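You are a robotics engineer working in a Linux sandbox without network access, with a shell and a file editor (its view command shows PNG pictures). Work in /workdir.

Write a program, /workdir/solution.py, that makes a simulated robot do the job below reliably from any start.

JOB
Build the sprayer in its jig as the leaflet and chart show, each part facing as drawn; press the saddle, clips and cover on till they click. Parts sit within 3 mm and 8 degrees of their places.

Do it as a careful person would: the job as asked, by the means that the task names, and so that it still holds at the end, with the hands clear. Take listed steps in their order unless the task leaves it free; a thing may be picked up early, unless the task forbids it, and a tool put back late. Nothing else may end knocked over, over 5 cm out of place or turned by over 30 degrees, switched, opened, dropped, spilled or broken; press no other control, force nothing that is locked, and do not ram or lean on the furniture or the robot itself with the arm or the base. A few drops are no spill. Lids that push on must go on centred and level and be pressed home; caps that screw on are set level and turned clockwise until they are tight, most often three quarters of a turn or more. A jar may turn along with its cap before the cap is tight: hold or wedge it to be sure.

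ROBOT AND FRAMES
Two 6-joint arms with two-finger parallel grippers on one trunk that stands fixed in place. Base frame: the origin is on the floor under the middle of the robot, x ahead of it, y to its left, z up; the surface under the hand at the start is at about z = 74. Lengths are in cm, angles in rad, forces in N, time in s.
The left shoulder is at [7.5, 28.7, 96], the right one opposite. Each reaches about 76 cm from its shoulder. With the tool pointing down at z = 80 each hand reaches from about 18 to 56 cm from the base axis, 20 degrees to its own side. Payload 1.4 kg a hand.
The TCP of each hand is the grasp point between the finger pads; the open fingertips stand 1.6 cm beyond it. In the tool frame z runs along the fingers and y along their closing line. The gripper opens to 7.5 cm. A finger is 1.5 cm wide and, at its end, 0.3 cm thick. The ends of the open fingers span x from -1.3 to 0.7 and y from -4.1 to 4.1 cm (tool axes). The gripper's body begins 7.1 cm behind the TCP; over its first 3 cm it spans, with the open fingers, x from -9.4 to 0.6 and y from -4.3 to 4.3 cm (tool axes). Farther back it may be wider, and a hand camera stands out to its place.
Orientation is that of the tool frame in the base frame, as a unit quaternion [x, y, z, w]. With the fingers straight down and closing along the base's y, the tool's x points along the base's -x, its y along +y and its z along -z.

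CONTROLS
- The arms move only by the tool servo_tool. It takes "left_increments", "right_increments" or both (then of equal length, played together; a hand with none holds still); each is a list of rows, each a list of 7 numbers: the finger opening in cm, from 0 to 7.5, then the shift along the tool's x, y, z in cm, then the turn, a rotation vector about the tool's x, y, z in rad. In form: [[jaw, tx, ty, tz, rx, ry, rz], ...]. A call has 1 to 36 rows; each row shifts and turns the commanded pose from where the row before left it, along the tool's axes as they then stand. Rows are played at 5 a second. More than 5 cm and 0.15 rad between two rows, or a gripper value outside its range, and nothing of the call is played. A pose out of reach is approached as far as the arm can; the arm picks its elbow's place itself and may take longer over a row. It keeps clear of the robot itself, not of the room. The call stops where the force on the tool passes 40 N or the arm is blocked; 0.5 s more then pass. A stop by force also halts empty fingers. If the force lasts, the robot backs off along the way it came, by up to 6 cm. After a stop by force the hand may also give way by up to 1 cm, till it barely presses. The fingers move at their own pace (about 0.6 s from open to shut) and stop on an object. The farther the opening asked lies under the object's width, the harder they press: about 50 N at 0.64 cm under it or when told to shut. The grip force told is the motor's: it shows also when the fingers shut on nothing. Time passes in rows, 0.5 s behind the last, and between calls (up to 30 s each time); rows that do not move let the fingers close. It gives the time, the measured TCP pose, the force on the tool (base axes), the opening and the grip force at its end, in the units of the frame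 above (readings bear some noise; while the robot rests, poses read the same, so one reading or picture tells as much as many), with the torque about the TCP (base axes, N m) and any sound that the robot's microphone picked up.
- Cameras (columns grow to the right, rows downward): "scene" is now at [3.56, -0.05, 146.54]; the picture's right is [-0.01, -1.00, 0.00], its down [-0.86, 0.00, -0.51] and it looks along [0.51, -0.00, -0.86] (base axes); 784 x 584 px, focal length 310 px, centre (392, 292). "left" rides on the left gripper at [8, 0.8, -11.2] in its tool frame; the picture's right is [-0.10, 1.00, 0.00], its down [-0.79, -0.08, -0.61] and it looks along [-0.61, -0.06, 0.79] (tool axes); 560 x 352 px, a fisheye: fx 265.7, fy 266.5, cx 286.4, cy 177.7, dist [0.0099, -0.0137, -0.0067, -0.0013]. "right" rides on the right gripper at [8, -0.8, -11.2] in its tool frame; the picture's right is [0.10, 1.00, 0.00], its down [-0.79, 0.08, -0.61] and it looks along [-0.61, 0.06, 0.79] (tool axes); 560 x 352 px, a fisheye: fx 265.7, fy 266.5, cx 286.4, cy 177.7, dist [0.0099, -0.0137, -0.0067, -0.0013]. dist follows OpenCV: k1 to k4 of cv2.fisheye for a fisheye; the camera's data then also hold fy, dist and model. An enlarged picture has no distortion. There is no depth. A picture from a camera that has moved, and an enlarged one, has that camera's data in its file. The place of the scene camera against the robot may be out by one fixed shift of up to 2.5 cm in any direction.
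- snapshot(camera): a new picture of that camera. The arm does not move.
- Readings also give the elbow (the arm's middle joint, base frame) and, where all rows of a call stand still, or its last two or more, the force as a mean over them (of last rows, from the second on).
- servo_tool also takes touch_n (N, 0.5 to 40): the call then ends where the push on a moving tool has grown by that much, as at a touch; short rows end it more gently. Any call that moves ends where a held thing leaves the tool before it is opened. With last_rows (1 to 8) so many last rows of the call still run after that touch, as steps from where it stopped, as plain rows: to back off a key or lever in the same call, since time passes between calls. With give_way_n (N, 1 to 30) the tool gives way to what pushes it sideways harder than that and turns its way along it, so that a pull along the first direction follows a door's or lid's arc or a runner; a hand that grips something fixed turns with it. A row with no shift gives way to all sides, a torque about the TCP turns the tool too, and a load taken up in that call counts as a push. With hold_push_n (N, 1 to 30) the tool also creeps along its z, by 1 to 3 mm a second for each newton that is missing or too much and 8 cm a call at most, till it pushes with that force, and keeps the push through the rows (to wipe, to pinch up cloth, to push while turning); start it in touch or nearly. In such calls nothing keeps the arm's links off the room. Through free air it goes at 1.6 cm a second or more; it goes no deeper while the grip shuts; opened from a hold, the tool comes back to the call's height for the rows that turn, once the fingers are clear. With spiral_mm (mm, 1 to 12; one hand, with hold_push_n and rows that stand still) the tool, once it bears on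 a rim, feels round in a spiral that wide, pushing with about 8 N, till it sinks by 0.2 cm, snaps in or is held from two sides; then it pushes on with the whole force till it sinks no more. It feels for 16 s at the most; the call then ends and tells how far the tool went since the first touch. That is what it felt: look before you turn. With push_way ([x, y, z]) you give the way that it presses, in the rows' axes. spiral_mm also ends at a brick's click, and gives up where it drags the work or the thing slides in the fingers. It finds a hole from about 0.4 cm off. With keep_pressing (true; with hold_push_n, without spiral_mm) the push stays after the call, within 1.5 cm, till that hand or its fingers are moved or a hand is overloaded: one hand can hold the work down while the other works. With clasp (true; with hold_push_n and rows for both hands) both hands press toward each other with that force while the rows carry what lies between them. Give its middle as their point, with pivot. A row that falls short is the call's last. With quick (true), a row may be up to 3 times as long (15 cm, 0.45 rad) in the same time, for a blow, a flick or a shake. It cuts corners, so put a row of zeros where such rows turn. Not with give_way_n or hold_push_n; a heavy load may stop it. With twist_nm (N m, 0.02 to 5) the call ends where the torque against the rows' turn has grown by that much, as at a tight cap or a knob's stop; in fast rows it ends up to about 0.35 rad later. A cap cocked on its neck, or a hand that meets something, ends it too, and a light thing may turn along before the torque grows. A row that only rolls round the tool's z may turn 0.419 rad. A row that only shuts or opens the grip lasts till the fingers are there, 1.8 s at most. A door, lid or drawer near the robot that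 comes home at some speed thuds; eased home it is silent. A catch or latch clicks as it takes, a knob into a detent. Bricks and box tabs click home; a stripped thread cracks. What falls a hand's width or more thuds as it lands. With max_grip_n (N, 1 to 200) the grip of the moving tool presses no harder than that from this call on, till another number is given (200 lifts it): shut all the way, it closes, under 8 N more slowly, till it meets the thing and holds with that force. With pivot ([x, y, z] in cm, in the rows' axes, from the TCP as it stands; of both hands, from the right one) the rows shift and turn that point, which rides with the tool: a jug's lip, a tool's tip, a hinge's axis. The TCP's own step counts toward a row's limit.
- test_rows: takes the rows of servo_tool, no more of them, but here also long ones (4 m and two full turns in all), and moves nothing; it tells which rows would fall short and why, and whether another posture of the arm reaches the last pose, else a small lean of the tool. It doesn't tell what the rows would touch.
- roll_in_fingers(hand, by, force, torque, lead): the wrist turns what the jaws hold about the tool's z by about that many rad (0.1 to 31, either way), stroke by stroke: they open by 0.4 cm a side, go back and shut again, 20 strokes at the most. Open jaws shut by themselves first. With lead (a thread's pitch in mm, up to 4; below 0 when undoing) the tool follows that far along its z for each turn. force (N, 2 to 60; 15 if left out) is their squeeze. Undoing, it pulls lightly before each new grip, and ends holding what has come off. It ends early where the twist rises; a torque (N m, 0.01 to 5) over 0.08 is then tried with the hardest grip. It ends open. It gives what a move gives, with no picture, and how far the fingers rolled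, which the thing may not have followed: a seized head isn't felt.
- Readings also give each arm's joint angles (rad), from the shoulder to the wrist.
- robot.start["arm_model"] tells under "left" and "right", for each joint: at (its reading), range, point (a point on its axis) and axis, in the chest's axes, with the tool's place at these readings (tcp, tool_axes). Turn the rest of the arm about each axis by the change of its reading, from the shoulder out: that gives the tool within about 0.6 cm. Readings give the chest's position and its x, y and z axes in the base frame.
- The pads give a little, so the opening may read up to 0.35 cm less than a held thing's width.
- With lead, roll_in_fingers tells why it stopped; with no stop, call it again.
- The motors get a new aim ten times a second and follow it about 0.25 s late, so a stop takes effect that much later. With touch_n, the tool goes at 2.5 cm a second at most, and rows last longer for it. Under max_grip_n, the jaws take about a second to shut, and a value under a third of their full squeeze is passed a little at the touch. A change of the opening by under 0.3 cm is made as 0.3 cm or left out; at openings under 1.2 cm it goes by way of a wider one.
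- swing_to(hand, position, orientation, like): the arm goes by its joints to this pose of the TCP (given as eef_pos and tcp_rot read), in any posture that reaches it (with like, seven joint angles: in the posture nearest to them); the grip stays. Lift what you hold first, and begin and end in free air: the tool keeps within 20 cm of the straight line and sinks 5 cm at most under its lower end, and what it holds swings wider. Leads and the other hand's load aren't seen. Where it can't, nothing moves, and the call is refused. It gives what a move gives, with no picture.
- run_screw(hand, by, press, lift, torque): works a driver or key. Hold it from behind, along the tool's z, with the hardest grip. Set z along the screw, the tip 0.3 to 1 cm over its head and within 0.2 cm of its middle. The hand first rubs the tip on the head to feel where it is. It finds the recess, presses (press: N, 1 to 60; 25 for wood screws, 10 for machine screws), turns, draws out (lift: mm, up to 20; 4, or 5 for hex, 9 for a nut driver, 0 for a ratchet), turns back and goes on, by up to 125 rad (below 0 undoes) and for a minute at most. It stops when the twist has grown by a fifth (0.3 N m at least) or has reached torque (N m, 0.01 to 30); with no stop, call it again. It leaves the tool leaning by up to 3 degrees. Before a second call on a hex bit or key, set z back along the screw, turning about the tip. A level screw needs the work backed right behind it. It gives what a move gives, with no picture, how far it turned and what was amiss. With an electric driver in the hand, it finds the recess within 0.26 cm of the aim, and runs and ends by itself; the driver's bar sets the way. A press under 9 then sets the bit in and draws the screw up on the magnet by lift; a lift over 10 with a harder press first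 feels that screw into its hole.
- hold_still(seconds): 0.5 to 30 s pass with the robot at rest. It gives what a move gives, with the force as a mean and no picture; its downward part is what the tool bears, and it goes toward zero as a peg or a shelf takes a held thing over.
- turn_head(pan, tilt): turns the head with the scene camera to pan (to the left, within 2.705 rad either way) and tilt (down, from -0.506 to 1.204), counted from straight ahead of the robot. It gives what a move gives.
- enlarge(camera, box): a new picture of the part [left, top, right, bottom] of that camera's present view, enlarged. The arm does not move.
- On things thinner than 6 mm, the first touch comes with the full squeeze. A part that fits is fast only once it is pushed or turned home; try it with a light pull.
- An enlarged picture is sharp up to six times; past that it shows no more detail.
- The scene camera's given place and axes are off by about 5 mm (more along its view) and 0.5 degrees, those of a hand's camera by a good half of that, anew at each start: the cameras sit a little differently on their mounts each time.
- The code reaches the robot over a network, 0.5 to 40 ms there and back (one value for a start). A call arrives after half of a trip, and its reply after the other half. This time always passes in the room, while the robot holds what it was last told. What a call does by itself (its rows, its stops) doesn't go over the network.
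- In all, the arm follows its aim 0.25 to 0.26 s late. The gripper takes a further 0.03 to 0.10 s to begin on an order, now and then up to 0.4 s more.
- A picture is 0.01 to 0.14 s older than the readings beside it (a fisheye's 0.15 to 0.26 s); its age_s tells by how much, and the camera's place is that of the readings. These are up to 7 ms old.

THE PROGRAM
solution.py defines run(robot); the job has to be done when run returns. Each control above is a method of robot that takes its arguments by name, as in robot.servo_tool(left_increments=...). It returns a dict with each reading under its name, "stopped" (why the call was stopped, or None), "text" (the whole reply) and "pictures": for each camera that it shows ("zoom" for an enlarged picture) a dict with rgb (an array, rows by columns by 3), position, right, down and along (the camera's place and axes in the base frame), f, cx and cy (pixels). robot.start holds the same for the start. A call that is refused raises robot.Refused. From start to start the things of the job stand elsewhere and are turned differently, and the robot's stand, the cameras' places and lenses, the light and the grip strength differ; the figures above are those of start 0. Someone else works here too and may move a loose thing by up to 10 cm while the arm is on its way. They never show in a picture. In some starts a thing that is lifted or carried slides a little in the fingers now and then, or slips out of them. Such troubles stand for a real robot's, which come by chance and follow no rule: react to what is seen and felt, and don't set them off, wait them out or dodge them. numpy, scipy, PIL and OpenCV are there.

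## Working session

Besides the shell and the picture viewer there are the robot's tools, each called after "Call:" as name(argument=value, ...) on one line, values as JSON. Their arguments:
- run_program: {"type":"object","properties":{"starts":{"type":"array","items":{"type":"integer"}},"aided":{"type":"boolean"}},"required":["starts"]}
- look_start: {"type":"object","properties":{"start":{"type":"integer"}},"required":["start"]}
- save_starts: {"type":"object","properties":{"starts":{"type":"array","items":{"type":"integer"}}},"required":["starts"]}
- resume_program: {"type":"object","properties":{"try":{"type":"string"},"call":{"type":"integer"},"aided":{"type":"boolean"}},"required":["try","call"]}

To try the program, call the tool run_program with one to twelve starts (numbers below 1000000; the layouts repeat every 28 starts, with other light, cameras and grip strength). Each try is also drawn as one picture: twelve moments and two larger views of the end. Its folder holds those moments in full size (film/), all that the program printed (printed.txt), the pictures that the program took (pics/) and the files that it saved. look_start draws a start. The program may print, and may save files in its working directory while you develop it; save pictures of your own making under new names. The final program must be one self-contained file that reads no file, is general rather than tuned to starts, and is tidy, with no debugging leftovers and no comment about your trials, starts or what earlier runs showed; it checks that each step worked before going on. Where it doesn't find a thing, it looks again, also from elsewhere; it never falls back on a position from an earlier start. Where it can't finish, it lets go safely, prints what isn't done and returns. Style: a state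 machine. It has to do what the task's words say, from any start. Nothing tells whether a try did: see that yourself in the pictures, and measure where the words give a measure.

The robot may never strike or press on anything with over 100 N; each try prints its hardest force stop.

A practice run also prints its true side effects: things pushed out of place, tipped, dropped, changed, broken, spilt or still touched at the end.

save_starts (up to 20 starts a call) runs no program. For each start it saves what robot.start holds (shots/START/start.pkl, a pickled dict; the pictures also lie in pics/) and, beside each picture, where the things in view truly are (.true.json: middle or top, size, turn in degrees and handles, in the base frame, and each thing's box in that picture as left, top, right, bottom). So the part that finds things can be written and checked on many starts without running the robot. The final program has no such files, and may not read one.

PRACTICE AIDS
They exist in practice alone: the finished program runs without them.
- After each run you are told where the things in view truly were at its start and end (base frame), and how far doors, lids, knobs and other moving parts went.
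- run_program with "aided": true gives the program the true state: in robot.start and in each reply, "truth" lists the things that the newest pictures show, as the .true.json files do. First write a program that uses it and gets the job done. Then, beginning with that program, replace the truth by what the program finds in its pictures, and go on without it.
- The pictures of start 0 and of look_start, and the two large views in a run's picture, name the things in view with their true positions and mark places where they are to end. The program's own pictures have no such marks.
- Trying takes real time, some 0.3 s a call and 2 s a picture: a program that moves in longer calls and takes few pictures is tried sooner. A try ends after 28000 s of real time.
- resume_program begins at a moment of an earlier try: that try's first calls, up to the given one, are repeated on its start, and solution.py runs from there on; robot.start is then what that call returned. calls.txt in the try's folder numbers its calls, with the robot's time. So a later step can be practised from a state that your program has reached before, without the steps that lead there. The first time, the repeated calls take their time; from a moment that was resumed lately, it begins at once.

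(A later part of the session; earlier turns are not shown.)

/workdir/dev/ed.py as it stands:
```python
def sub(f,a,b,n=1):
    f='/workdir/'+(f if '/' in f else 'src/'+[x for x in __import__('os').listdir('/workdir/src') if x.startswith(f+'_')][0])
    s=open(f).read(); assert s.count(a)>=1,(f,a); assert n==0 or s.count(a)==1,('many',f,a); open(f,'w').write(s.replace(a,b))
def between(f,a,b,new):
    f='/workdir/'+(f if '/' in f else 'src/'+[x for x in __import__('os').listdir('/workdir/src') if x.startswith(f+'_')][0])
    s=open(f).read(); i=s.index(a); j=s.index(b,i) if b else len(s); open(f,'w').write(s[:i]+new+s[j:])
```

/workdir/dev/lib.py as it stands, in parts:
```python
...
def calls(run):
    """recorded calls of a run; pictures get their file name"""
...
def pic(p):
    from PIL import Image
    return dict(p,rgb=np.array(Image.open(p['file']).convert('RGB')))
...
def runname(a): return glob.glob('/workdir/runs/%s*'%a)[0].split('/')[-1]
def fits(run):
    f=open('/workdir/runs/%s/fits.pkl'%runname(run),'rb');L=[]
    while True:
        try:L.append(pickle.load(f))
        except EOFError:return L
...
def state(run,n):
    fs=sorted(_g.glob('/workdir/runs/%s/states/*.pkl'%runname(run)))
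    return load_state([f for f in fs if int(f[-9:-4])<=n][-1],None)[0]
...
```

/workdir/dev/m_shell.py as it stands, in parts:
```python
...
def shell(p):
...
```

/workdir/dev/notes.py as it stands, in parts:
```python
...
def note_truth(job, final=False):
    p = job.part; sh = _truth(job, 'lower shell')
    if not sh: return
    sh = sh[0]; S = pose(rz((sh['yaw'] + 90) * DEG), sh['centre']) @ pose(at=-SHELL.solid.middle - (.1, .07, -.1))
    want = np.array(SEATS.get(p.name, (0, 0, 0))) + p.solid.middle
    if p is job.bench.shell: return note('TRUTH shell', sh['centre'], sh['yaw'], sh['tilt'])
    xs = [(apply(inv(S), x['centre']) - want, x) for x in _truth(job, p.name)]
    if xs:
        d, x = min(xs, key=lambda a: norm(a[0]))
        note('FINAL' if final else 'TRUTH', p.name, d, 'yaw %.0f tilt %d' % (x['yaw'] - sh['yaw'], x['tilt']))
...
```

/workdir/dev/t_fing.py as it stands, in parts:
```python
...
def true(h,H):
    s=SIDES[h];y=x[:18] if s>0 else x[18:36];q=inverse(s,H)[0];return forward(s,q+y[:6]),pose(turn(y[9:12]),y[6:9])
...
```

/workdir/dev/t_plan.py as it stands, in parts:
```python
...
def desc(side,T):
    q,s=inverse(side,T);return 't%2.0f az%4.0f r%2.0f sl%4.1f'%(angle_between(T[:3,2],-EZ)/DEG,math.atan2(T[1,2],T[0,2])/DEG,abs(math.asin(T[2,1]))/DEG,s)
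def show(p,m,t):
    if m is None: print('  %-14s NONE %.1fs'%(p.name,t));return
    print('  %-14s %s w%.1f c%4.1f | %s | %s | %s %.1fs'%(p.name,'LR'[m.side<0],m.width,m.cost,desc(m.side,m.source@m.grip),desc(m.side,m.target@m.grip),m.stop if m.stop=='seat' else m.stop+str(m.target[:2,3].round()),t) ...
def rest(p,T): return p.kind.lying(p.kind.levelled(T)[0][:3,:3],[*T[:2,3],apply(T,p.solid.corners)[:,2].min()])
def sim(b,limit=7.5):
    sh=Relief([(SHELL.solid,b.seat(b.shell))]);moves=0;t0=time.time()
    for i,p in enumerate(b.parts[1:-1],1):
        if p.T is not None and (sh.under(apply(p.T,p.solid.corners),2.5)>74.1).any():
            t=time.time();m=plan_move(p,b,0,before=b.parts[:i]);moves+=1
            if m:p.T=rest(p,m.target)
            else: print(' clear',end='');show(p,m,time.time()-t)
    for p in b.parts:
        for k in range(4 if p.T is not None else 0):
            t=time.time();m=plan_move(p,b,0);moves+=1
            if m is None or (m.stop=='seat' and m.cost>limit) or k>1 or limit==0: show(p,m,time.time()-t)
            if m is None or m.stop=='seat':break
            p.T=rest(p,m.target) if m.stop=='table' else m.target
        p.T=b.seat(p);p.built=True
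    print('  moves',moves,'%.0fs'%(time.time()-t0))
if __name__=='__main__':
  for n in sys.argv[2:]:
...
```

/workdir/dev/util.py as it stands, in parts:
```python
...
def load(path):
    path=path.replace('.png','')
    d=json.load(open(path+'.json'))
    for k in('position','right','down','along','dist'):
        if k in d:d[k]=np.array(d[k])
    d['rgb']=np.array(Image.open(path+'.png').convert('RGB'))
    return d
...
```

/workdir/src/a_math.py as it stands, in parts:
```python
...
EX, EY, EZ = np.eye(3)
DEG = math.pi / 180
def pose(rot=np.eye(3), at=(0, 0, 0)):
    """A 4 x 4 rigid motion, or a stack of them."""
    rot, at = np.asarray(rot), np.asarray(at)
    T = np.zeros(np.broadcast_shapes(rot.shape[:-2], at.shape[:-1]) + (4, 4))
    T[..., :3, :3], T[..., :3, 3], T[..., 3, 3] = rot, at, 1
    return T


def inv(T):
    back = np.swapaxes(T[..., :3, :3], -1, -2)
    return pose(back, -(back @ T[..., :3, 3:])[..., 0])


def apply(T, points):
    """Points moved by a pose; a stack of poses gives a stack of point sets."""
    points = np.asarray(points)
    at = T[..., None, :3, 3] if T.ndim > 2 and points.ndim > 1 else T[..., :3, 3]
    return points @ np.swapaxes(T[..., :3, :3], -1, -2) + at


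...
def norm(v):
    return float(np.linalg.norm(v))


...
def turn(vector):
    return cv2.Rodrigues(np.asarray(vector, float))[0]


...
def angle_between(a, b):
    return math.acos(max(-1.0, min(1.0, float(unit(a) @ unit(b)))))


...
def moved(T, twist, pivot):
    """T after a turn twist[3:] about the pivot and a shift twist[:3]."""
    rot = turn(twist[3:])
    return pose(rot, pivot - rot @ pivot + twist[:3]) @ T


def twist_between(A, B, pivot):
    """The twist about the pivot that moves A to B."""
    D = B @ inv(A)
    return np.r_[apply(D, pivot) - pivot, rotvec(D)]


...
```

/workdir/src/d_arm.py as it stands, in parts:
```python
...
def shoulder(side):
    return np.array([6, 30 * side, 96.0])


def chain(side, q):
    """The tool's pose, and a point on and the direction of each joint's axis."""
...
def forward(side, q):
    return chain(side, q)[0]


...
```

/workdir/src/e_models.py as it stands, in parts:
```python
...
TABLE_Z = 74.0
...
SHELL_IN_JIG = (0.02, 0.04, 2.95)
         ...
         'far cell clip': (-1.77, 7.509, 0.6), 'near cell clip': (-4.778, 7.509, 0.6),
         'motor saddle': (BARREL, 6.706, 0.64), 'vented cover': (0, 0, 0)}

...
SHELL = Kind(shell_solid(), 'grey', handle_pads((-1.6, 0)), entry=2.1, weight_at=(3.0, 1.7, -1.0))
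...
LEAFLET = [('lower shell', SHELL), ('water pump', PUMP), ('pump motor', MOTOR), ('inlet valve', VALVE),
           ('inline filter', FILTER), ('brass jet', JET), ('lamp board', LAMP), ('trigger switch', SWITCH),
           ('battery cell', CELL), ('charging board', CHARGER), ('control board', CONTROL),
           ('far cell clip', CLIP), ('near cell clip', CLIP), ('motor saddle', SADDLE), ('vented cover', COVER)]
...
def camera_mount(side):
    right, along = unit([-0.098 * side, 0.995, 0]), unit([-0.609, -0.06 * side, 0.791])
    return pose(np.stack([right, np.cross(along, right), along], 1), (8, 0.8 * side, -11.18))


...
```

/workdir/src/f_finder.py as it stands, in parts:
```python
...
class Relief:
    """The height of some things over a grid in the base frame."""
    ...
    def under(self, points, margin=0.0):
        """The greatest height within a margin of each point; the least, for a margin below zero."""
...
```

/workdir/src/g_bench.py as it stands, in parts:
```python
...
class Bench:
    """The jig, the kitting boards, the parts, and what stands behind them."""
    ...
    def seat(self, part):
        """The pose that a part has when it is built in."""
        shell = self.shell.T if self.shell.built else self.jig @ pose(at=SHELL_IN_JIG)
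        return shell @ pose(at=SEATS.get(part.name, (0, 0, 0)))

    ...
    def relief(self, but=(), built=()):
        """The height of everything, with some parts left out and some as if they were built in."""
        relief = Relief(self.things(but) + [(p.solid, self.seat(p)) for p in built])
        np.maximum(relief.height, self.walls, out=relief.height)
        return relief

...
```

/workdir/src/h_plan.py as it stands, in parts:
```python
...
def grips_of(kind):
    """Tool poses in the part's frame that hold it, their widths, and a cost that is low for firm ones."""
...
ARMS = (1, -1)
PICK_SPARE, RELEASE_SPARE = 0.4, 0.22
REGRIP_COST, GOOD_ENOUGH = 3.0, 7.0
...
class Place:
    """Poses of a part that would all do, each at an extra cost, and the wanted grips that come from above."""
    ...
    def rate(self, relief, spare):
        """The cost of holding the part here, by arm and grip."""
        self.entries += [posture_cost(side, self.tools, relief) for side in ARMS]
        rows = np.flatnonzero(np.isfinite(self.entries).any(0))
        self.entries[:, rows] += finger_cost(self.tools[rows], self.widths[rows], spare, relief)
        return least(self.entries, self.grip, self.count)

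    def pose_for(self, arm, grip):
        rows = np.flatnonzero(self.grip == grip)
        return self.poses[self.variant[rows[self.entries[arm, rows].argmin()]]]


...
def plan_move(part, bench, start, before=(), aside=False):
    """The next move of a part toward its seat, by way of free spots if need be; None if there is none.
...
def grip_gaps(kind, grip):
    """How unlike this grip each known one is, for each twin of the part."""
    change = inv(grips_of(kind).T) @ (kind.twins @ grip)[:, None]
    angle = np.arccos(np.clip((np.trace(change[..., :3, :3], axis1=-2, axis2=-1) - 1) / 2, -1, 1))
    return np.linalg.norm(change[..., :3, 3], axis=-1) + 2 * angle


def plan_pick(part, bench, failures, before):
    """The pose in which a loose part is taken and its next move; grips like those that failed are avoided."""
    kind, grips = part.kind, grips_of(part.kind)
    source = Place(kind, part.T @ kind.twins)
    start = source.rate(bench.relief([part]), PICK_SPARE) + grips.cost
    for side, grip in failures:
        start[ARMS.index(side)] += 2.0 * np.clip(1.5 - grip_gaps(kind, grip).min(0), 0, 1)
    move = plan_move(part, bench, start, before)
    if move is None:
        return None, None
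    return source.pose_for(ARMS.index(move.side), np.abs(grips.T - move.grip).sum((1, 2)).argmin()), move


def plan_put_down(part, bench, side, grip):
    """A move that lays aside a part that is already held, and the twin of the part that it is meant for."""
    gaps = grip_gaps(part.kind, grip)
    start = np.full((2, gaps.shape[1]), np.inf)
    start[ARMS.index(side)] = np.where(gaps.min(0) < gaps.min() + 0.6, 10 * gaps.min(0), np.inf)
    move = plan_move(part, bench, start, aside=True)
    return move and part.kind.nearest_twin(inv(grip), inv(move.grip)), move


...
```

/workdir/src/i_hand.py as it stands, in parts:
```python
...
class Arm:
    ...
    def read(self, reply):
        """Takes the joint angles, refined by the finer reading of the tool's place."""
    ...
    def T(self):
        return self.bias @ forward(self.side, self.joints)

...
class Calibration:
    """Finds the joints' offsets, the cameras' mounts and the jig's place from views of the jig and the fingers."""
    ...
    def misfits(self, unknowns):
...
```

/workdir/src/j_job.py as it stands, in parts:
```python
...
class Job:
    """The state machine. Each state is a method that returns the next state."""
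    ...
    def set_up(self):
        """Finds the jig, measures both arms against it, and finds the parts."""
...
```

```bash
cd /workdir; cat > dev/t.py <<'E'
from lib import *
for run in('024_start1','024_start0'):
    F=fits(run);print(run);last=None
    for f,g in zip(F,F[1:]):
        if f[1]=='base' and abs(f[14]-np.eye(4)).max()<1e-9:
            H=f[9];d=apply(f[3]@inv(f[4]),H[:3,3])-H[:3,3]
            print(f[0],f[2][-8:],'LR'[f[11]<0],H[:3,3].round(0),'t%.0f'%(angle_between(H[:3,2],-EZ)/DEG),'r%.0f'%norm((H[:3,3]-shoulder(f[11]))[:2]),'cam%.0f'%(f[6][2,3]-75),d.round(2),'%.2f'%f[5])
    j=state(run,300);print(j.bench.shell.T[:3,3]-j.bench.jig[:3,3])
E
cd dev; python3 t.py | awk 'NR<46'
```

```text
024_start1
119 er shell L [50.  4. 81.] t25 r52 cam13 [-0.1  -0.11 -0.19] 0.78
140 er shell L [49.  3. 91.] t25 r51 cam30 [ 0.16 -0.05  0.  ] 0.94
151 ter pump L [56.  5. 82.] t30 r56 cam13 [-0.08 -0.11 -0.2 ] 0.85
166 ter pump L [56.  4. 83.] t25 r56 cam22 [ 0.05 -0.09 -0.18] 0.81
182 mp motor L [57. 10. 82.] t19 r55 cam20 [ 0.17 -0.19 -0.07] 0.76
207 mp motor L [55. 10. 83.] t20 r53 cam16 [-0.01 -0.09 -0.16] 0.88
219 et valve L [57. -3. 81.] t37 r61 cam10 [-0.2  -0.06 -0.38] 0.82
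244 et valve L [54. -3. 83.] t32 r59 cam22 [ 0.07  0.06 -0.26] 0.79
260 e filter L [57.  0. 82.] t33 r59 cam12 [-0.1  -0.16 -0.26] 0.76
285 e filter L [56.  2. 83.] t20 r57 cam20 [ 0.06 -0.04 -0.18] 0.70
313 rass jet L [57. -7. 81.] t43 r63 cam9 [-0.15 -0.02 -0.43] 0.71
332 rass jet L [54. -7. 83.] t35 r61 cam22 [-0.03  0.04 -0.36] 0.73
348 mp board L [45.  1. 79.] t17 r48 cam13 [-0.02  0.03 -0.01] 0.71
384 mp board R [56. -5. 83.] t21 r56 cam16 [-0.16  0.24 -0.17] 0.75
406 mp board R [56. -6. 83.] t15 r56 cam19 [ 0.04  0.29 -0.1 ] 0.70
419 r switch R [53.  7. 82.] t36 r59 cam11 [-0.17  0.22 -0.35] 0.76
472 r switch R [52.  5. 84.] t20 r58 cam20 [-0.05  0.13 -0.25] 0.69
476 r switch L [53.  7. 84.] t10 r52 cam21 [ 0.06 -0.01 -0.09] 0.79
487 ery cell L [48. 10. 81.] t17 r46 cam14 [ 0.08  0.15 -0.07] 0.80
509 ery cell L [48.  9. 84.] t0 r47 cam20 [ 0.17  0.03 -0.07] 0.69
524 ng board R [43.  5. 83.] t16 r51 cam16 [-0.01 -0.03 -0.25] 0.65
547 ng board R [41.  7. 84.] t15 r51 cam19 [-0.05  0.18 -0.3 ] 0.74
568 ol board R [47.  3. 84.] t13 r53 cam18 [-0.07  0.2  -0.28] 0.76
595 ol board R [47.  2. 84.] t15 r52 cam19 [ 0.02  0.07 -0.2 ] 0.69
631 ell clip R [48. 10. 82.] t53 r58 cam7 [-0.01  0.15 -0.4 ] 0.42
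660 ell clip R [49.  8. 84.] t28 r57 cam22 [-0.14  0.15 -0.19] 0.70
664 ell clip L [50. 10. 83.] t10 r48 cam18 [-0.13 -0.12 -0.06] 0.75
683 ell clip L [50. 10. 84.] t0 r48 cam21 [ 0.18  0.06 -0.07] 0.67
783 ell clip L [46. 10. 82.] t0 r45 cam19 [-0.07 -0.18 -0.08] 0.70
822 ell clip L [47. 10. 84.] t0 r45 cam21 [-0.01  0.02 -0.07] 0.62
825 ell clip L [47. 10. 83.] t10 r45 cam18 [-0.19  0.03 -0.08] 0.73
840 ell clip L [48. 10. 85.] t5 r46 cam21 [ 0.05 -0.07 -0.1 ] 0.62
873 r saddle L [57. 10. 83.] t44 r55 cam22 [-0.05  0.23 -0.02] 0.62
901 r saddle L [56.  9. 85.] t10 r54 cam21 [-0.07 -0.05 -0.1 ] 0.72
904 r saddle L [57.  9. 83.] t20 r55 cam16 [-0.2   0.06 -0.18] 0.75
923 r saddle L [57. 10. 84.] t10 r54 cam21 [-0.08  0.06 -0.16] 0.75
939 ed cover R [47. 10. 83.] t30 r57 cam14 [-0.04  0.01 -0.43] 0.26
963 ed cover R [48.  3. 82.] t23 r53 cam14 [-0.04  0.13 -0.23] 0.29
986 ed cover R [46.  3. 83.] t15 r52 cam17 [-0.23  0.1  -0.29] 0.51
1018 ed cover R [52. -2. 93.] t15 r54 cam29 [ 0.22  0.25 -0.43] 0.71
1021 ed cover L [53.  3. 83.] t20 r54 cam16 [-0.17  0.06 -0.16] 0.45
1037 ed cover L [48.  0. 92.] t10 r52 cam29 [ 0.26  0.   -0.25] 0.60
[-0.052  0.086  2.999]
024_start0
```

```bash
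cd /workdir; cat > dev/m_sag.py <<'E'
from lib import *
from scipy.optimize import least_squares
runs=sys.argv[1:] if 0 else ['024_start0','024_start1','024_start3']
D=[]
for ri,run in enumerate(runs):
    F=fits(run);job=state(run,10**6)
    for f in F:
        if f[1]=='base' and f[5]>.55 and f[2] not in('lower shell','vented cover') and abs(f[14]-np.eye(4)).max()<1e-9:
            cam=inv(f[4])@f[6]   # camera in the shell's frame
            D.append((ri,f[11],f[13],cam,job.arms[f[11]].mount,f[3]))
print(len(D))
def lev(side,q,at):
    T,pts,ax=chain(side,q);p=apply(T,at) if np.ndim(at) else pts[at]
    return -np.cross(ax,p-pts)[:,2]
def feats(side,q):
    h=lev(side,q,(-3,0,-12));e=lev(side,q,2);w=lev(side,q,3);I=np.eye(6)
    return np.array([h[1]*I[1],h[2]*I[2],h[3]*I[3],h[4]*I[4],h[5]*I[5],e[1]*I[1],w[2]*I[2]])*1e-3
def res(x,use):
    k=x[:7]*use;out=[x[:7]*.3];y=x[7:].reshape(len(runs),30)
    for ri,side,q,cam,mount,S in D:
        o=y[ri,12*(side<0):][:12];H=forward(side,q+o[:6]+k@feats(side,q))
        S2=moved(S,y[ri,24:],S[:3,3]);d=twist_between(H@mount@pose(turn(o[9:]),o[6:9]),S2@cam,H[:3,3]);out.append(d/np.repeat([.05,.004],3))
    out.append((y/np.r_[np.tile(np.repeat([.02,.1,.003],[6,3,3]),2),[.1]*3,[.002]*3]).ravel())
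    return np.concatenate(out)
for use in([0]*7,[1,0,0,0,0,0,0],[0,1,0,0,0,0,0],[0,0,1,0,0,0,0],[1,1,1,0,0,0,0],[1,1,1,1,1,0,0],[1]*7):
    r=least_squares(res,np.zeros(7+30*len(runs)),args=(np.array(use),),loss='soft_l1',f_scale=2,max_nfev=8)
    e=r.fun[7:7+6*len(D)].reshape(-1,6)*np.repeat([.05,.004/DEG],3)
    print(use,'cost %.0f'%r.cost,r.x[:7],'rms',np.sqrt((e**2).mean(0)))
E
cd dev; time python3 m_sag.py
```

```text
66
[0, 0, 0, 0, 0, 0, 0] cost 295 [0. 0. 0. 0. 0. 0. 0.] rms [0.09  0.081 0.065 0.14  0.149 0.375]
[1, 0, 0, 0, 0, 0, 0] cost 293 [ 0.017  0.    -0.    -0.     0.     0.    -0.   ] rms [0.091 0.081 0.063 0.14  0.149 0.375]
[0, 1, 0, 0, 0, 0, 0] cost 295 [ 0.     0.006 -0.    -0.     0.     0.    -0.   ] rms [0.09  0.081 0.064 0.14  0.149 0.375]
[0, 0, 1, 0, 0, 0, 0] cost 295 [ 0.     0.     0.004 -0.    -0.     0.    -0.   ] rms [0.09  0.081 0.065 0.14  0.149 0.375]
[1, 1, 1, 0, 0, 0, 0] cost 293 [0.017 0.006 0.003 0.    0.    0.    0.   ] rms [0.091 0.081 0.063 0.14  0.148 0.375]
[1, 1, 1, 1, 1, 0, 0] cost 293 [ 0.017  0.006  0.003  0.001 -0.    -0.    -0.   ] rms [0.091 0.081 0.063 0.14  0.148 0.375]
[1, 1, 1, 1, 1, 1, 1] cost 293 [ 0.017  0.006  0.003  0.001 -0.     0.006 -0.002] rms [0.091 0.081 0.063 0.14  0.148 0.375]
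real	1m42.421s
user	1m45.244s
sys	0m0.045s
```

```bash
cd /workdir; cat >> dev/lib.py <<'E'
class Replay:
    """a robot that gives the recorded replies in their order"""
    class Refused(Exception): pass
    def __init__(s,run):
        s.L=calls(runname(run));s.n=0;s.start=s._r(0);s.t=0;s.truth={}
    def _r(s,n):
        r=dict(s.L[n][2]);r['pictures']={c:pic(p) for c,p in r.get('pictures',{}).items()};return r
    def __getattr__(s,name):
        def g(**k):
            s.n+=1;assert s.L[s.n][0]==name,(s.n,name,s.L[s.n][0]);return s._r(s.n)
        return g
E
cat > dev/m_cal0.py <<'E'
from lib import *
import lib
out={}
for run in sys.argv[1:] if (sys:=__import__('sys')) else 0:
    keep=[];C=lib.Calibration
    class K(C):
        def __init__(s,*a): C.__init__(s,*a);keep.append(s)
    lib.Calibration=K;lib.note=lambda *a:0;lib.note_bench=lambda *a:0;lib.Bench.survey=lambda *a:0
    job=Job(Replay(run));job.set_up();c=keep[0];lib.Calibration=C
    G=lambda V:[(g.arm.side,g.links,g.whiten,g.camera) for g in V]
    job2=state(run,10**6);A=[]
    for f in fits(run):
        if f[1]=='base' and f[5]>.55 and f[2] not in('lower shell','vented cover') and abs(f[14]-np.eye(4)).max()<1e-9:
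            A.append((f[11],f[13]-job2.arms[f[11]].offsets,inv(f[4])@f[6]))
    pickle.dump((G(c.jig_views),G(c.finger_views),A,c.first_guess,c.unknowns,job2.bench.shell.T),open('/tmp/cal_%s.pkl'%run,'wb'))
    print(run,len(c.jig_views),len(A),(c.misfits(c.unknowns)**2).sum(1).round())
E
cd dev; time python3 m_cal0.py 024_start0 024_start1 024_start3
```

```text
024_start0 14 27 [ 2.  1.  4. 20.  5.  4.  1.  5.  2.  4.  5.  3.  2.  4.  1.  1.  1.  2.  2.  1.  1.  2.  2.  2.  2.  3.  3.  2.]
024_start1 14 33 [ 1.  6.  4. 63.  3.  2.  6.  2.  2. 11.  5.  5.  9.  1.  1.  2.  1.  1.  2.  2.  1.  1.  2.  2.  3.  2.  1.  1.]
024_start3 14 6 [ 1.  6.  1.  6.  4.  4.  2.  4.  7.  6. 14. 10.  7.  2.  1.  1.  1.  1.  2.  3.  1.  1.  2.  1.  2.  2.  3.  2.]
real	0m24.183s
user	0m24.019s
sys	0m0.201s
```

```bash
cd /workdir; cat > dev/m_sag.py <<'E'
from lib import *
import glob
from scipy.optimize import least_squares
D=[pickle.load(open(f,'rb')) for f in sorted(glob.glob('/tmp/cal_*.pkl'))]
from scipy.spatial.transform import Rotation as Ro
def feats(side,q):
    T,pts,ax=chain(side,q);lev=lambda p:-np.cross(ax,p[:,None]-pts)[...,2]
    h=lev(apply(T,np.array([-3.,0,-12])));e=lev(pts[:,2]);w=lev(pts[:,3]);I=np.eye(6)
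    return np.stack([h[:,1:2]*I[1],h[:,2:3]*I[2],h[:,3:4]*I[3],h[:,4:5]*I[4],h[:,5:6]*I[5],e[:,1:2]*I[1],w[:,2:3]*I[2]],1)*1e-3
def tw(A,B,piv):
    X=B@inv(A);return np.c_[np.einsum('nij,nj->ni',X[:,:3,:3],piv)+X[:,:3,3]-piv,Ro.from_matrix(X[:,:3,:3]).as_rotvec()]
P=[]
for J,Fi,A,g,u,S in D:
    e={}
    for sd in(1,-1):
        for nm,V in(('j',J),('f',Fi),('a',[(s,q,np.diag(1/np.repeat([.06,.004],3)),c) for s,q,c in A])):
            V=[v for v in V if v[0]==sd]
            if V:q=np.array([v[1] for v in V]);e[sd,nm]=q,np.array([v[2] for v in V]),np.array([v[3] for v in V]),feats(sd,q)
    P.append((e,g,u))
NG=10;DO=np.r_[Calibration.DOUBT,.1,.1,.01,.003,.003,.005]
def one(G,y,p,parts=None):
    e,g,_=p;y=y*DO;jig=moved(g,np.r_[y[24:26],0,0,0,y[26]],g[:3,3]);S=jig@pose(turn(y[30:33]),np.array(SHELL_IN_JIG)+y[27:30]+(0,0,G[9]));out=[]
    for (sd,nm),(q,W,c,f) in e.items():
        o=y[12*(sd<0):][:12];H=forward(sd,q+o[:6]+G[:7]@f);M=camera_mount(sd)@pose(turn(o[9:]),o[6:9])
        c=pose(c[:,:3,:3],c[:,:3,3]*(1+{'j':G[7],'a':G[8],'f':0}[nm]*.01))
        d=tw(H@M,{'j':jig,'a':S,'f':H}[nm]@c,H[:,:3,3]);r=np.einsum('nij,nj->ni',W,d)
        if parts is not None:parts.setdefault(nm,[]).append(d)
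        out.append((r/(1+(r**2).sum(1,keepdims=True)/25)**.25).ravel())
    return np.r_[np.concatenate(out),y/DO]
def solve(use):
    use=np.array(use);G=np.zeros(NG);Y=[np.r_[p[2],np.zeros(6)]/DO for p in P]
    for it in range(4):
        H=np.eye(NG)*.01;g=-G*.01;keep=[];cost=0
        for y,p in zip(Y,P):
            r=one(G,y,p);cost+=r@r;A=np.stack([(one(G,y+d*.01,p)-r)/.01 for d in np.eye(len(y))],1)
            B=np.stack([(one(G+d*.001,y,p)-r)/.001 if u else 0*r for d,u in zip(np.eye(NG),use)],1)
            K=np.linalg.solve(A.T@A,A.T);Bp=B-A@(K@B);H+=Bp.T@Bp;g-=Bp.T@r;keep.append((K,B,r))
        dG=np.linalg.solve(H,g);G=G+dG;Y=[y-K@(r+B@dG) for y,(K,B,r) in zip(Y,keep)]
    parts={};[one(G,y,p,parts) for y,p in zip(Y,P)]
    print(''.join(map(str,use)),'%.0f'%cost,G,'sd',np.sqrt(np.diag(np.linalg.inv(H)))[use>0]);print('     ',*[(k,np.vstack(v)[:,:3].std(0),np.vstack(v)[:,:3].mean(0)) for k,v in parts.items() if k!='f'])
for u in('0000000000','1111100000','0000000100','0000000010','0000000001','0000000111','1111100111','1111111111'): solve([int(c) for c in u])
E
cd dev; time python3 m_sag.py | sed 's/array//g'
```

```text
0000000000 905 [0. 0. 0. 0. 0. 0. 0. 0. 0. 0.] sd []
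      ('j', ([0.049, 0.087, 0.074]), ([-0.001, -0.004,  0.087])) ('a', ([0.075, 0.071, 0.062]), ([-0.   , -0.   , -0.037]))
1111100000 752 [ 0.462 -0.777  0.69   0.315  0.728  0.     0.     0.     0.     0.   ] sd [0.039 0.156 0.155 0.245 0.919]
      ('j', ([0.049, 0.06 , 0.053]), ([ 0.   , -0.004,  0.029])) ('a', ([0.078, 0.073, 0.049]), ([-0.001,  0.002, -0.014]))
0000000100 743 [ 0.     0.     0.     0.     0.     0.     0.    -0.776  0.     0.   ] sd [0.058]
      ('j', ([0.054, 0.055, 0.064]), ([ 0.007, -0.003,  0.01 ])) ('a', ([0.081, 0.074, 0.061]), ([-0.002,  0.001, -0.003]))
0000000010 884 [0.    0.    0.    0.    0.    0.    0.    0.    0.338 0.   ] sd [0.071]
      ('j', ([0.044, 0.079, 0.073]), ([-0.   , -0.004,  0.067])) ('a', ([0.079, 0.073, 0.064]), ([-0.001,  0.   , -0.028]))
0000000001 801 [0.   0.   0.   0.   0.   0.   0.   0.   0.   0.19] sd [0.018]
      ('j', ([0.045, 0.075, 0.079]), ([ 0.001, -0.005,  0.021])) ('a', ([0.077, 0.071, 0.064]), ([-0.001,  0.002, -0.001]))
0000000111 707 [ 0.     0.     0.     0.     0.     0.     0.    -0.958 -0.611  0.065] sd [0.093 0.097 0.028]
      ('j', ([0.058, 0.053, 0.063]), ([ 0.009, -0.003,  0.005])) ('a', ([0.079, 0.078, 0.058]), ([-0.001,  0.002, -0.   ]))
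1111100111 630 [ 0.228  0.023  0.228 -0.027  1.16   0.     0.    -0.921 -0.646  0.016] sd [0.046 0.168 0.158 0.247 0.911 0.097 0.1   0.029]
      ('j', ([0.05 , 0.043, 0.05 ]), ([ 0.006, -0.002, -0.003])) ('a', ([0.077, 0.076, 0.045]), ([-0.002,  0.002,  0.001]))
1111111111 625 [-0.264  0.637  0.036  0.066  1.181  0.54  -0.12  -0.972 -0.722  0.018] sd [0.219 0.384 0.31  0.25  0.912 0.239 0.23  0.099 0.105 0.029]
      ('j', ([0.047, 0.043, 0.05 ]), ([ 0.004, -0.002, -0.003])) ('a', ([0.076, 0.076, 0.049]), ([-0.002,  0.002,  0.001]))
real	0m6.385s
user	0m11.825s
sys	0m0.039s
```

```bash
cd /workdir/dev; python3 - <<'E'
s=open('m_sag.py').read()
s=s.replace("NG=10;DO=np.r_[Calibration.DOUBT,.1,.1,.01,.003,.003,.005]","NG=11;FS=float(__import__('sys').argv[1]);DO=np.r_[Calibration.DOUBT,.1,.1,.01,.003,.003,.005,FS,FS]")
s=s.replace("        d=tw(","        c=inv(c);c[:,2,3]*=1+.01*G[10]+y[33+(sd<0)];c=inv(c)\n        d=tw(")
s=s.replace("np.zeros(6)]/DO","np.zeros(8)]/DO")
s=s.replace(";print('     ',",";print('     ',np.array([y[33:]*FS*100 for y in Y]).ravel().round(2),")
s=s[:s.index("for u in('0000")]+"for u in('10100000000','10100000001','10100001100','10100001101'): solve([int(c) for c in u])\n"
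open('m_sag.py','w').write(s)
E
python3 m_sag.py 0.00001 | sed 's/array//g' | cut -c1-200;python3 m_sag.py 0.01 | sed 's/array//g'| cut -c1-200; python3 - <<'E'
import json,glob
for f in sorted(glob.glob('/workdir/shots/*/pics/000_left.json'))[:6]: d=json.load(open(f));print(d['f'],d.get('fy'),d['cx'],d['cy'])
for x in json.load(open(glob.glob('/workdir/shots/0/pics/*scene.true.json')[0]))[:30] if 1 else 0: print(x if isinstance(x,str) else (x['name'],x.get('size')),end=' ')
E
```

```text
10100000000 750 [0.327 0.    0.228 0.    0.    0.    0.    0.    0.    0.    0.   ] sd [0.029 0.125]
      [-0. -0. -0. -0. -0. -0.] ('j', ([0.047, 0.066, 0.053]), ([-0.003, -0.002,  0.043])) ('a', ([0.078, 0.076, 0.044]), ([-0.002,  0.002, -0.019]))
10100000001 685 [ 0.249  0.     0.252  0.     0.     0.     0.     0.     0.     0.    -1.077] sd [0.03  0.124 0.118]
      [ 0.  0. -0. -0.  0. -0.] ('j', ([0.049, 0.048, 0.051]), ([ 0.005, -0.003,  0.016])) ('a', ([0.083, 0.075, 0.049]), ([-0.003,  0.002, -0.009]))
10100001100 633 [ 0.237  0.     0.233  0.     0.     0.     0.    -0.937 -0.624  0.     0.   ] sd [0.031 0.124 0.079 0.094]
      [ 0.  0. -0. -0.  0. -0.] ('j', ([0.052, 0.043, 0.049]), ([ 0.006, -0.002, -0.001])) ('a', ([0.077, 0.076, 0.045]), ([-0.002,  0.002, -0.001]))
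10100001101 631 [ 0.24   0.     0.226  0.     0.     0.     0.    -1.06  -0.695  0.     0.229] sd [0.031 0.124 0.134 0.112 0.203]
      [ 0.  0. -0. -0.  0. -0.] ('j', ([0.05 , 0.043, 0.049]), ([ 0.005, -0.002, -0.002])) ('a', ([0.077, 0.076, 0.046]), ([-0.002,  0.002, -0.   ]))
10100000000 687 [0.257 0.    0.249 0.    0.    0.    0.    0.    0.    0.    0.   ] sd [0.03  0.125]
      [-0.86 -0.92 -1.11 -1.12 -0.67 -1.32] ('j', ([0.047, 0.047, 0.049]), ([ 0.004, -0.002,  0.019])) ('a', ([0.083, 0.074, 0.048]), ([-0.002,  0.002, -0.01 ]))
10100000001 682 [ 0.249  0.     0.247  0.     0.     0.     0.     0.     0.     0.    -1.199] sd [0.03  0.125 0.426]
      [ 0.24  0.21  0.01 -0.03  0.41 -0.29] ('j', ([0.049, 0.046, 0.049]), ([ 0.005, -0.002,  0.017])) ('a', ([0.084, 0.075, 0.049]), ([-0.002,  0.002, -0.009]))
10100001100 628 [ 0.238  0.     0.232  0.     0.     0.     0.    -1.053 -0.681  0.     0.   ] sd [0.031 0.125 0.125 0.109]
      [ 0.33  0.26 -0.03  0.14  0.62 -0.04] ('j', ([0.051, 0.041, 0.047]), ([ 0.006, -0.001, -0.002])) ('a', ([0.077, 0.076, 0.045]), ([-0.002,  0.002, -0.   ]))
10100001101 628 [ 0.238  0.     0.231  0.     0.     0.     0.    -1.073 -0.693  0.     0.165] sd [0.031 0.125 0.135 0.113 0.459]
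      [ 0.2   0.12 -0.17  0.02  0.49 -0.16] ('j', ([0.051, 0.041, 0.047]), ([ 0.006, -0.001, -0.002])) ('a', ([0.077, 0.076, 0.046]), ([-0.002,  0.002, -0.   ]))
265.7 266.5 286.4 177.7
265.7 266.5 286.4 177.7
265.7 266.5 286.4 177.7
265.7 266.5 286.4 177.7
265.7 266.5 286.4 177.7
265.7 266.5 286.4 177.7Traceback (most recent call last):
  File "<stdin>", line 3, in <module>
KeyError: slice(None, 30, None)
```

```bash
cd /workdir/dev; python3 - <<'E'
from lib import *
L=calls('024_start1');seen={}
for n,k,r,t in L[:40]:
    for x in r.get('truth') or []: seen.setdefault(x['name'],x)
for k,x in seen.items():
    kind=[K for n,K in LEAFLET if k in n]
    print(k,x.get('size'),kind and (kind[0].solid.hi-kind[0].solid.lo).round(2))
print(seen['lower shell'])
E
```

```text
lower shell [22.2, 18.5, 4.1] [18.5  22.2   3.97]
pump motor [4.8, 2.6, 2.6] [2.69 4.87 2.69]
water pump [4.0, 2.6, 2.6] [2.58 4.04 2.6 ]
inline filter [3.2, 1.8, 1.8] [1.79 3.2  1.79]
inlet valve [2.2, 3.3, 2.1] [3.32 2.2  2.1 ]
lamp board [0.2, 3.4, 3.2] [3.4  0.36 3.2 ]
brass jet [1.9, 1.6, 1.6] [1.6  1.91 1.6 ]
battery cell [1.8, 6.5, 1.8] [6.51 1.79 1.79]
control board [0.5, 7.0, 2.6] [7.   0.44 2.6 ]
charging board [4.0, 0.5, 2.6] [0.47 4.   2.6 ]
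trigger switch [2.8, 0.6, 2.3] [0.62 2.8  2.3 ]
motor saddle [1.2, 3.6, 2.0] [3.6  1.19 2.  ]
cell clip [2.7, 1.2, 1.7] [1.19 2.7  1.66]
vented cover [22.2, 18.5, 2.7] [18.5  22.2   2.75]
kitting board [25.0, 11.0, 2.0] []
{'name': 'lower shell', 'centre': [54.9, 32.3, 75.8], 'size': [22.2, 18.5, 4.1], 'yaw': -89.0, 'tilt': 2, 'foot_top_z': [73.3, 78.3]}
```

```bash
cd /workdir/runs; for r in 024_start0 024_start1; do awk '/ insert /{p=$5" "$6" "$7} /inserted/{print p, $0}' $r/log.txt | sed 's/ *inserted rise//' ; done | column -c 160; grep -h "placed0" 024_start[013]/log.txt | awk '{print $4,$5,$6,$NF}' | column -c 170
```

```text
bash: column: command not found
bash: column: command not found
```

```bash
cd /workdir/runs; for r in 024_start0 024_start1; do awk '/ insert /{p=$6} /inserted/{print p, $0}' $r/log.txt | sed 's/ *inserted rise//' ; done | paste - - ; grep -h "placed0" 024_start[013]/log.txt | awk '{print $4,$5,$6,$NF}' | paste - - - -
```

```text
shell 0.00 [0.078 -0.060 0.050]	pump 0.00 [0.13 0.03 0.13]
motor 0.43 [0.15 -0.04 0.50]	valve 0.00 [0.13 -0.00 -0.07]
filter 0.00 [0.067 -0.019 0.005]	jet 0.44 [-0.00 -0.08 0.47]
board 0.00 [0.19 -0.11 0.06]	board 0.00 [0.12 0.03 -0.04]
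switch 0.00 [0.090 -0.039 -0.082]	cell 0.00 [0.013 -0.032 0.017]
board 0.00 [-0.014 0.005 -0.005]	board 0.00 [0.03 -0.05 1.00]
board 0.00 [0.30 0.12 -0.18]	cell 0.04 [0.02 0.01 0.23]
cell 0.38 [0.29 0.11 0.13]	shell 0.15 [-0.09 0.04 0.12]
pump 0.00 [0.12 0.02 -0.01]	motor 0.00 [-0.031 0.011 -0.070]
valve 0.00 [0.30 0.05 -0.05]	filter 0.00 [0.007 0.026 -0.027]
jet 0.53 [-0.06 0.02 0.52]	board 0.00 [0.02 -0.07 0.13]
board 0.00 [0.12 -0.02 -0.07]	switch 0.00 [0.06 -0.09 0.64]
switch 0.00 [-0.06 -0.00 0.69]	switch 0.00 [-0.13 -0.02 0.00]
cell 0.00 [0.03 -0.10 0.04]	board 0.00 [-0.07 0.04 0.13]
board 0.00 [-0.02 0.05 0.41]	cell 0.00 [-0.04 0.06 0.28]
cell 0.00 [-0.15 -0.02 0.28]	saddle 0.00 [0.08 0.04 0.42]
cover 0.00 [-0.09 -0.06 0.16]	
[0.10 -0.03 0.03] s-0.2%	[-0.048 0.037 0.032] s1.6%	[-0.051 -0.045 -0.017] s1.5%	[-0.058 0.031 0.033] s1.1%
[-0.027 -0.025 0.012] s1.1%	[-0.033 -0.033 -0.057] s0.8%	[-0.034 0.036 -0.004] s-0.1%	[0.046 -0.015 -0.051] s0.1%
[0.026 -0.057 0.025] s-0.1%	[-0.011 0.018 0.041] s0.2%	[-0.04 0.14 -0.03] s-0.1%	[0.00 -0.01 0.15] s-1.9%
[0.005 -0.006 0.010] s-1.9%	[-0.03 0.00 0.16] s-2.2%	[0.003 -0.006 0.015] s-1.8%	[-0.11 0.06 0.04] s-0.2%
[-0.071 0.032 0.034] s1.6%	[-0.058 -0.028 -0.018] s1.0%	[0.003 0.009 0.000] s1.7%	[0.086 -0.014 0.008] s0.9%
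[-0.066 -0.028 -0.045] s0.3%	[-0.046 -0.058 -0.009] s0.2%	[-0.11 -0.03 -0.02] s0.4%	[-0.11 -0.03 -0.02] s0.2%
[0.032 0.036 0.004] s-0.2%	[-0.026 -0.040 0.034] s0.2%	[-0.015 0.001 0.051] s0.1%	[-0.00 -0.02 0.15] s-1.9%
[0.002 -0.007 0.007] s-1.9%	[-0.00 -0.01 0.12] s-1.8%	[0.000 -0.006 0.010] s-2.0%	[-0.01 -0.00 0.15] s-2.0%
[-0.001 -0.009 0.037] s-1.8%	[0.020 -0.038 -0.019] s0.2%	[-0.02 0.14 -0.04] s-0.0%	[-0.067 0.081 0.041] s-0.2%
[-0.023 0.039 0.027] s1.1%	[-0.048 -0.055 -0.010] s1.6%	[0.018 0.045 0.008] s1.5%	
```

```bash
cd /workdir/dev; python3 - <<'E'
s=open('m_sag.py').read()
s=s[:s.index("for u in('1010")]+"for u in('10100001000','11100001000'): solve([int(c) for c in u])\n"
open('m_sag.py','w').write(s)
from ed import *
between('h',"def plan_pick(","def plan_put_down",'''def pick_costs(part, relief):
    """The ways to take a loose part where it lies, and their cost by arm and grip."""
    source = Place(part.kind, part.T @ part.kind.twins)
    return source, source.rate(relief, PICK_SPARE) + grips_of(part.kind).cost


def must_move_early(part, bench, before):
    """Whether a part lies where the shell is to go, or will be hard to get at once those before it are built in."""
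    room = Relief([(SHELL.solid, bench.seat(bench.shell))])
    if (room.under(apply(part.T, part.solid.corners), 2.5) > TABLE_Z + 0.1).any():
        return True
    if room.under(part.T[:3, 3], 16) < TABLE_Z + 0.1:
        return False
    later = pick_costs(part, bench.relief([part, *before], before))[1].min()
    return later > GOOD_ENOUGH and later > pick_costs(part, bench.relief([part]))[1].min() + 2


def plan_pick(part, bench, failures, before):
    """The pose in which a loose part is taken and its next move; grips like those that failed are avoided."""
    kind, grips = part.kind, grips_of(part.kind)
    source, start = pick_costs(part, bench.relief([part]))
    for side, grip in failures:
        start[ARMS.index(side)] += 2.0 * np.clip(1.5 - grip_gaps(kind, grip).min(0), 0, 1)
    move = plan_move(part, bench, start, before)
    if move is None:
        return None, None
    return source.pose_for(ARMS.index(move.side), np.abs(grips.T - move.grip).sum((1, 2)).argmin()), move


''')
between('dev/t_plan.py',"def show(","def rest(",'''def show(p,src,m,t):
    if m is None: print('  %-14s NONE at %s %.1fs'%(p.name,p.T[:3,3].round(1),t));return
    print('  %-14s %s %s w%.1f c%4.1f | %s | %s | %s %.1fs'%(p.name,src[:2,3].round(),'LR'[m.side<0],m.width,m.cost,desc(m.side,src@m.grip),desc(m.side,m.target@m.grip),m.stop if m.stop=='seat' else m.stop+str(m.target[:2,3].round()),t))
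''')
between('dev/t_plan.py',"def sim(","if __name__",'''def sim(b,limit=7.5):
    moves=0;t0=time.time();early=[]
    for i,p in enumerate(b.parts[1:-1],1):
        if p.T is not None and must_move_early(p,b,b.parts[:i]):
            t=time.time();src,m=plan_pick(p,b,[],b.parts[:i]);moves+=1;early.append(p.name.split()[-1])
            if m is None or m.cost>limit+8: print(' clear',end='');show(p,src,m,time.time()-t)
            if m:p.T=rest(p,m.target)
    for p in b.parts:
        for k in range(4 if p.T is not None else 0):
            t=time.time();src,m=plan_pick(p,b,[],());moves+=1
            if m is None or m.cost>limit+6*(m.stop!='seat') or k>1 or limit==0: show(p,src,m,time.time()-t)
            if m is None or m.stop=='seat':break
            p.T=rest(p,m.target) if m.stop=='table' else m.target
        p.T=b.seat(p);p.built=True
    print('  moves',moves,early,'%.0fs'%(time.time()-t0),flush=True)
''')
E
python3 m_sag.py 0.00001 | sed 's/array//g' | cut -c1-200; export OMP_NUM_THREADS=1 OPENBLAS_NUM_THREADS=1; ls /tmp/truth20.pkl /tmp/bench_28.pkl; (timeout 560 python3 t_plan.py 8 0 1 2 3 4 5 6 7 8 9 > /tmp/p1.txt 2>&1 &  timeout 560 python3 t_plan.py 8 10 11 12 13 14 15 16 17 18 19 > /tmp/p2.txt 2>&1; wait); cat /tmp/p1.txt /tmp/p2.txt
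```

```text
10100001000 673 [ 0.217  0.     0.175  0.     0.     0.     0.    -0.611  0.     0.     0.   ] sd [0.031 0.124 0.062]
      [ 0. -0. -0. -0.  0. -0.] ('j', ([0.043, 0.045, 0.052]), ([ 0.004, -0.002, -0.002])) ('a', ([0.081, 0.075, 0.047]), ([-0.003,  0.003,  0.002]))
11100001000 677 [ 0.254 -0.199  0.29   0.     0.     0.     0.    -0.584  0.     0.     0.   ] sd [0.043 0.163 0.157 0.066]
      [ 0. -0. -0. -0.  0. -0.] ('j', ([0.045, 0.044, 0.051]), ([ 0.005, -0.003, -0.004])) ('a', ([0.08 , 0.075, 0.048]), ([-0.002,  0.003,  0.002]))
/tmp/bench_28.pkl
/tmp/truth20.pkl
bench 0 [54. -4.]
  moves 19 [] 25s
bench 1 [51.  3.]
  moves 22 ['pump', 'filter', 'jet'] 22s
bench 2 [57.  1.]
  motor saddle   [37. -8.] L w3.6 c14.3 | t 0 az -25 r 0 sl 4.3 | t 0 az -90 r 0 sl14.2 | table[45. 28.] 0.8s
  motor saddle   [49. -6.] L w1.2 c 3.4 | t30 az -90 r 0 sl 3.6 | t30 az   0 r 0 sl 1.7 | seat 0.2s
  moves 23 ['pump', 'filter', 'cell'] 27s
bench 3 [45. -4.]
  lamp board     [29. 30.] R w3.4 c11.2 | t45 az  94 r 0 sl 2.2 | t45 az  90 r 0 sl 8.3 | seat 0.6s
  moves 19 ['cell'] 22s
bench 4 [58.  8.]
  trigger switch [ 35. -26.] R w2.8 c17.8 | t 0 az -20 r 0 sl20.7 | t 0 az -75 r 0 sl 1.3 | table[50.  0.] 0.4s
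  trigger switch [50.  0.] L w2.8 c 2.6 | t30 az -30 r 0 sl 8.8 | t30 az   0 r 0 sl 4.1 | seat 0.2s
  motor saddle   [49. 36.] L w3.6 c14.2 | t 0 az -52 r 0 sl 7.5 | t 0 az-105 r 0 sl15.4 | table[45. 34.] 0.7s
  motor saddle   [51.  0.] L w1.2 c 3.0 | t30 az -90 r 0 sl 4.4 | t30 az   0 r 0 sl 2.5 | seat 0.2s
  moves 24 ['cell'] 19s
bench 5 [53.  3.]
  moves 22 ['pump', 'cell'] 25s
bench 6 [47. -4.]
  brass jet      [62. 11.] L w1.6 c 9.0 | t38 az  -2 r 0 sl 5.3 | t40 az -71 r15 sl 1.6 | seat 1.5s
  moves 19 ['filter'] 24s
bench 7 [52.  8.]
  moves 20 ['jet', 'cell'] 25s
bench 8 [51.  8.]
  moves 20 ['pump', 'filter', 'clip'] 20s
bench 9 [55.  7.]
  motor saddle   NONE at [71.6 16.5 74.6] 0.1s
  moves 17 ['clip'] 13s
bench 10 [51.  2.]
  motor saddle   NONE at [66.8  9.9 74.6] 0.1s
  moves 21 ['pump', 'cell'] 28s
bench 11 [61.  3.]
  lower shell    [71. 32.] L w3.6 c 8.4 | t53 az   6 r 0 sl 6.5 | t53 az   0 r 0 sl11.3 | seat 0.3s
  near cell clip NONE at [ 68.2 -16.2  74.6] 0.1s
  motor saddle   [41. 22.] L w3.6 c15.9 | t 0 az  10 r 0 sl13.8 | t 0 az-135 r 0 sl 5.3 | table[44.  0.] 0.6s
  motor saddle   [54. -5.] L w1.2 c 4.6 | t38 az  -0 r 0 sl 4.8 | t38 az  -0 r 0 sl 1.4 | seat 0.2s
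  moves 21 ['filter'] 18s
bench 12 [57.  9.]
 clear  motor saddle   [64. 17.] L w3.6 c18.1 | t38 az  40 r 0 sl 1.5 | t38 az-120 r 0 sl 8.3 | table[39. -4.] 0.4s
  brass jet      [66. 51.] L w1.9 c14.8 | t53 az -24 r 0 sl 2.0 | t 7 az -90 r 0 sl11.1 | table[38.  4.] 1.1s
  moves 19 ['saddle'] 17s
bench 13 [51.  1.]
  moves 24 ['filter', 'jet', 'cell'] 28s
bench 14 [52.  6.]
  moves 22 ['pump', 'switch'] 21s
bench 15 [61. -2.]
  motor saddle   [57. -8.] R w3.6 c16.7 | t23 az -13 r 0 sl 2.5 | t23 az-105 r 0 sl10.4 | table[ 47. -42.] 0.6s
  motor saddle   [ 53. -10.] L w1.2 c 4.9 | t45 az -60 r 0 sl 7.2 | t45 az   0 r 0 sl 2.5 | seat 0.2s
  moves 22 ['valve'] 21s
bench 16 [63. -3.]
 clear  water pump     NONE at [73.2  6.6 78.9] 0.1s
  water pump     NONE at [73.2  6.6 78.9] 0.1s
  moves 23 ['pump', 'clip'] 17s
bench 17 [46. -4.]
  moves 19 ['pump', 'saddle'] 18s
bench 18 [56.  5.]
 clear  motor saddle   [63. 17.] L w3.6 c20.9 | t38 az  40 r 0 sl 2.0 | t39 az  75 r11 sl 3.4 | table[57. 23.] 0.6s
  moves 21 ['pump', 'cell', 'saddle'] 24s
bench 19 [50.  7.]
  moves 21 ['pump', 'switch', 'clip'] 18s
```

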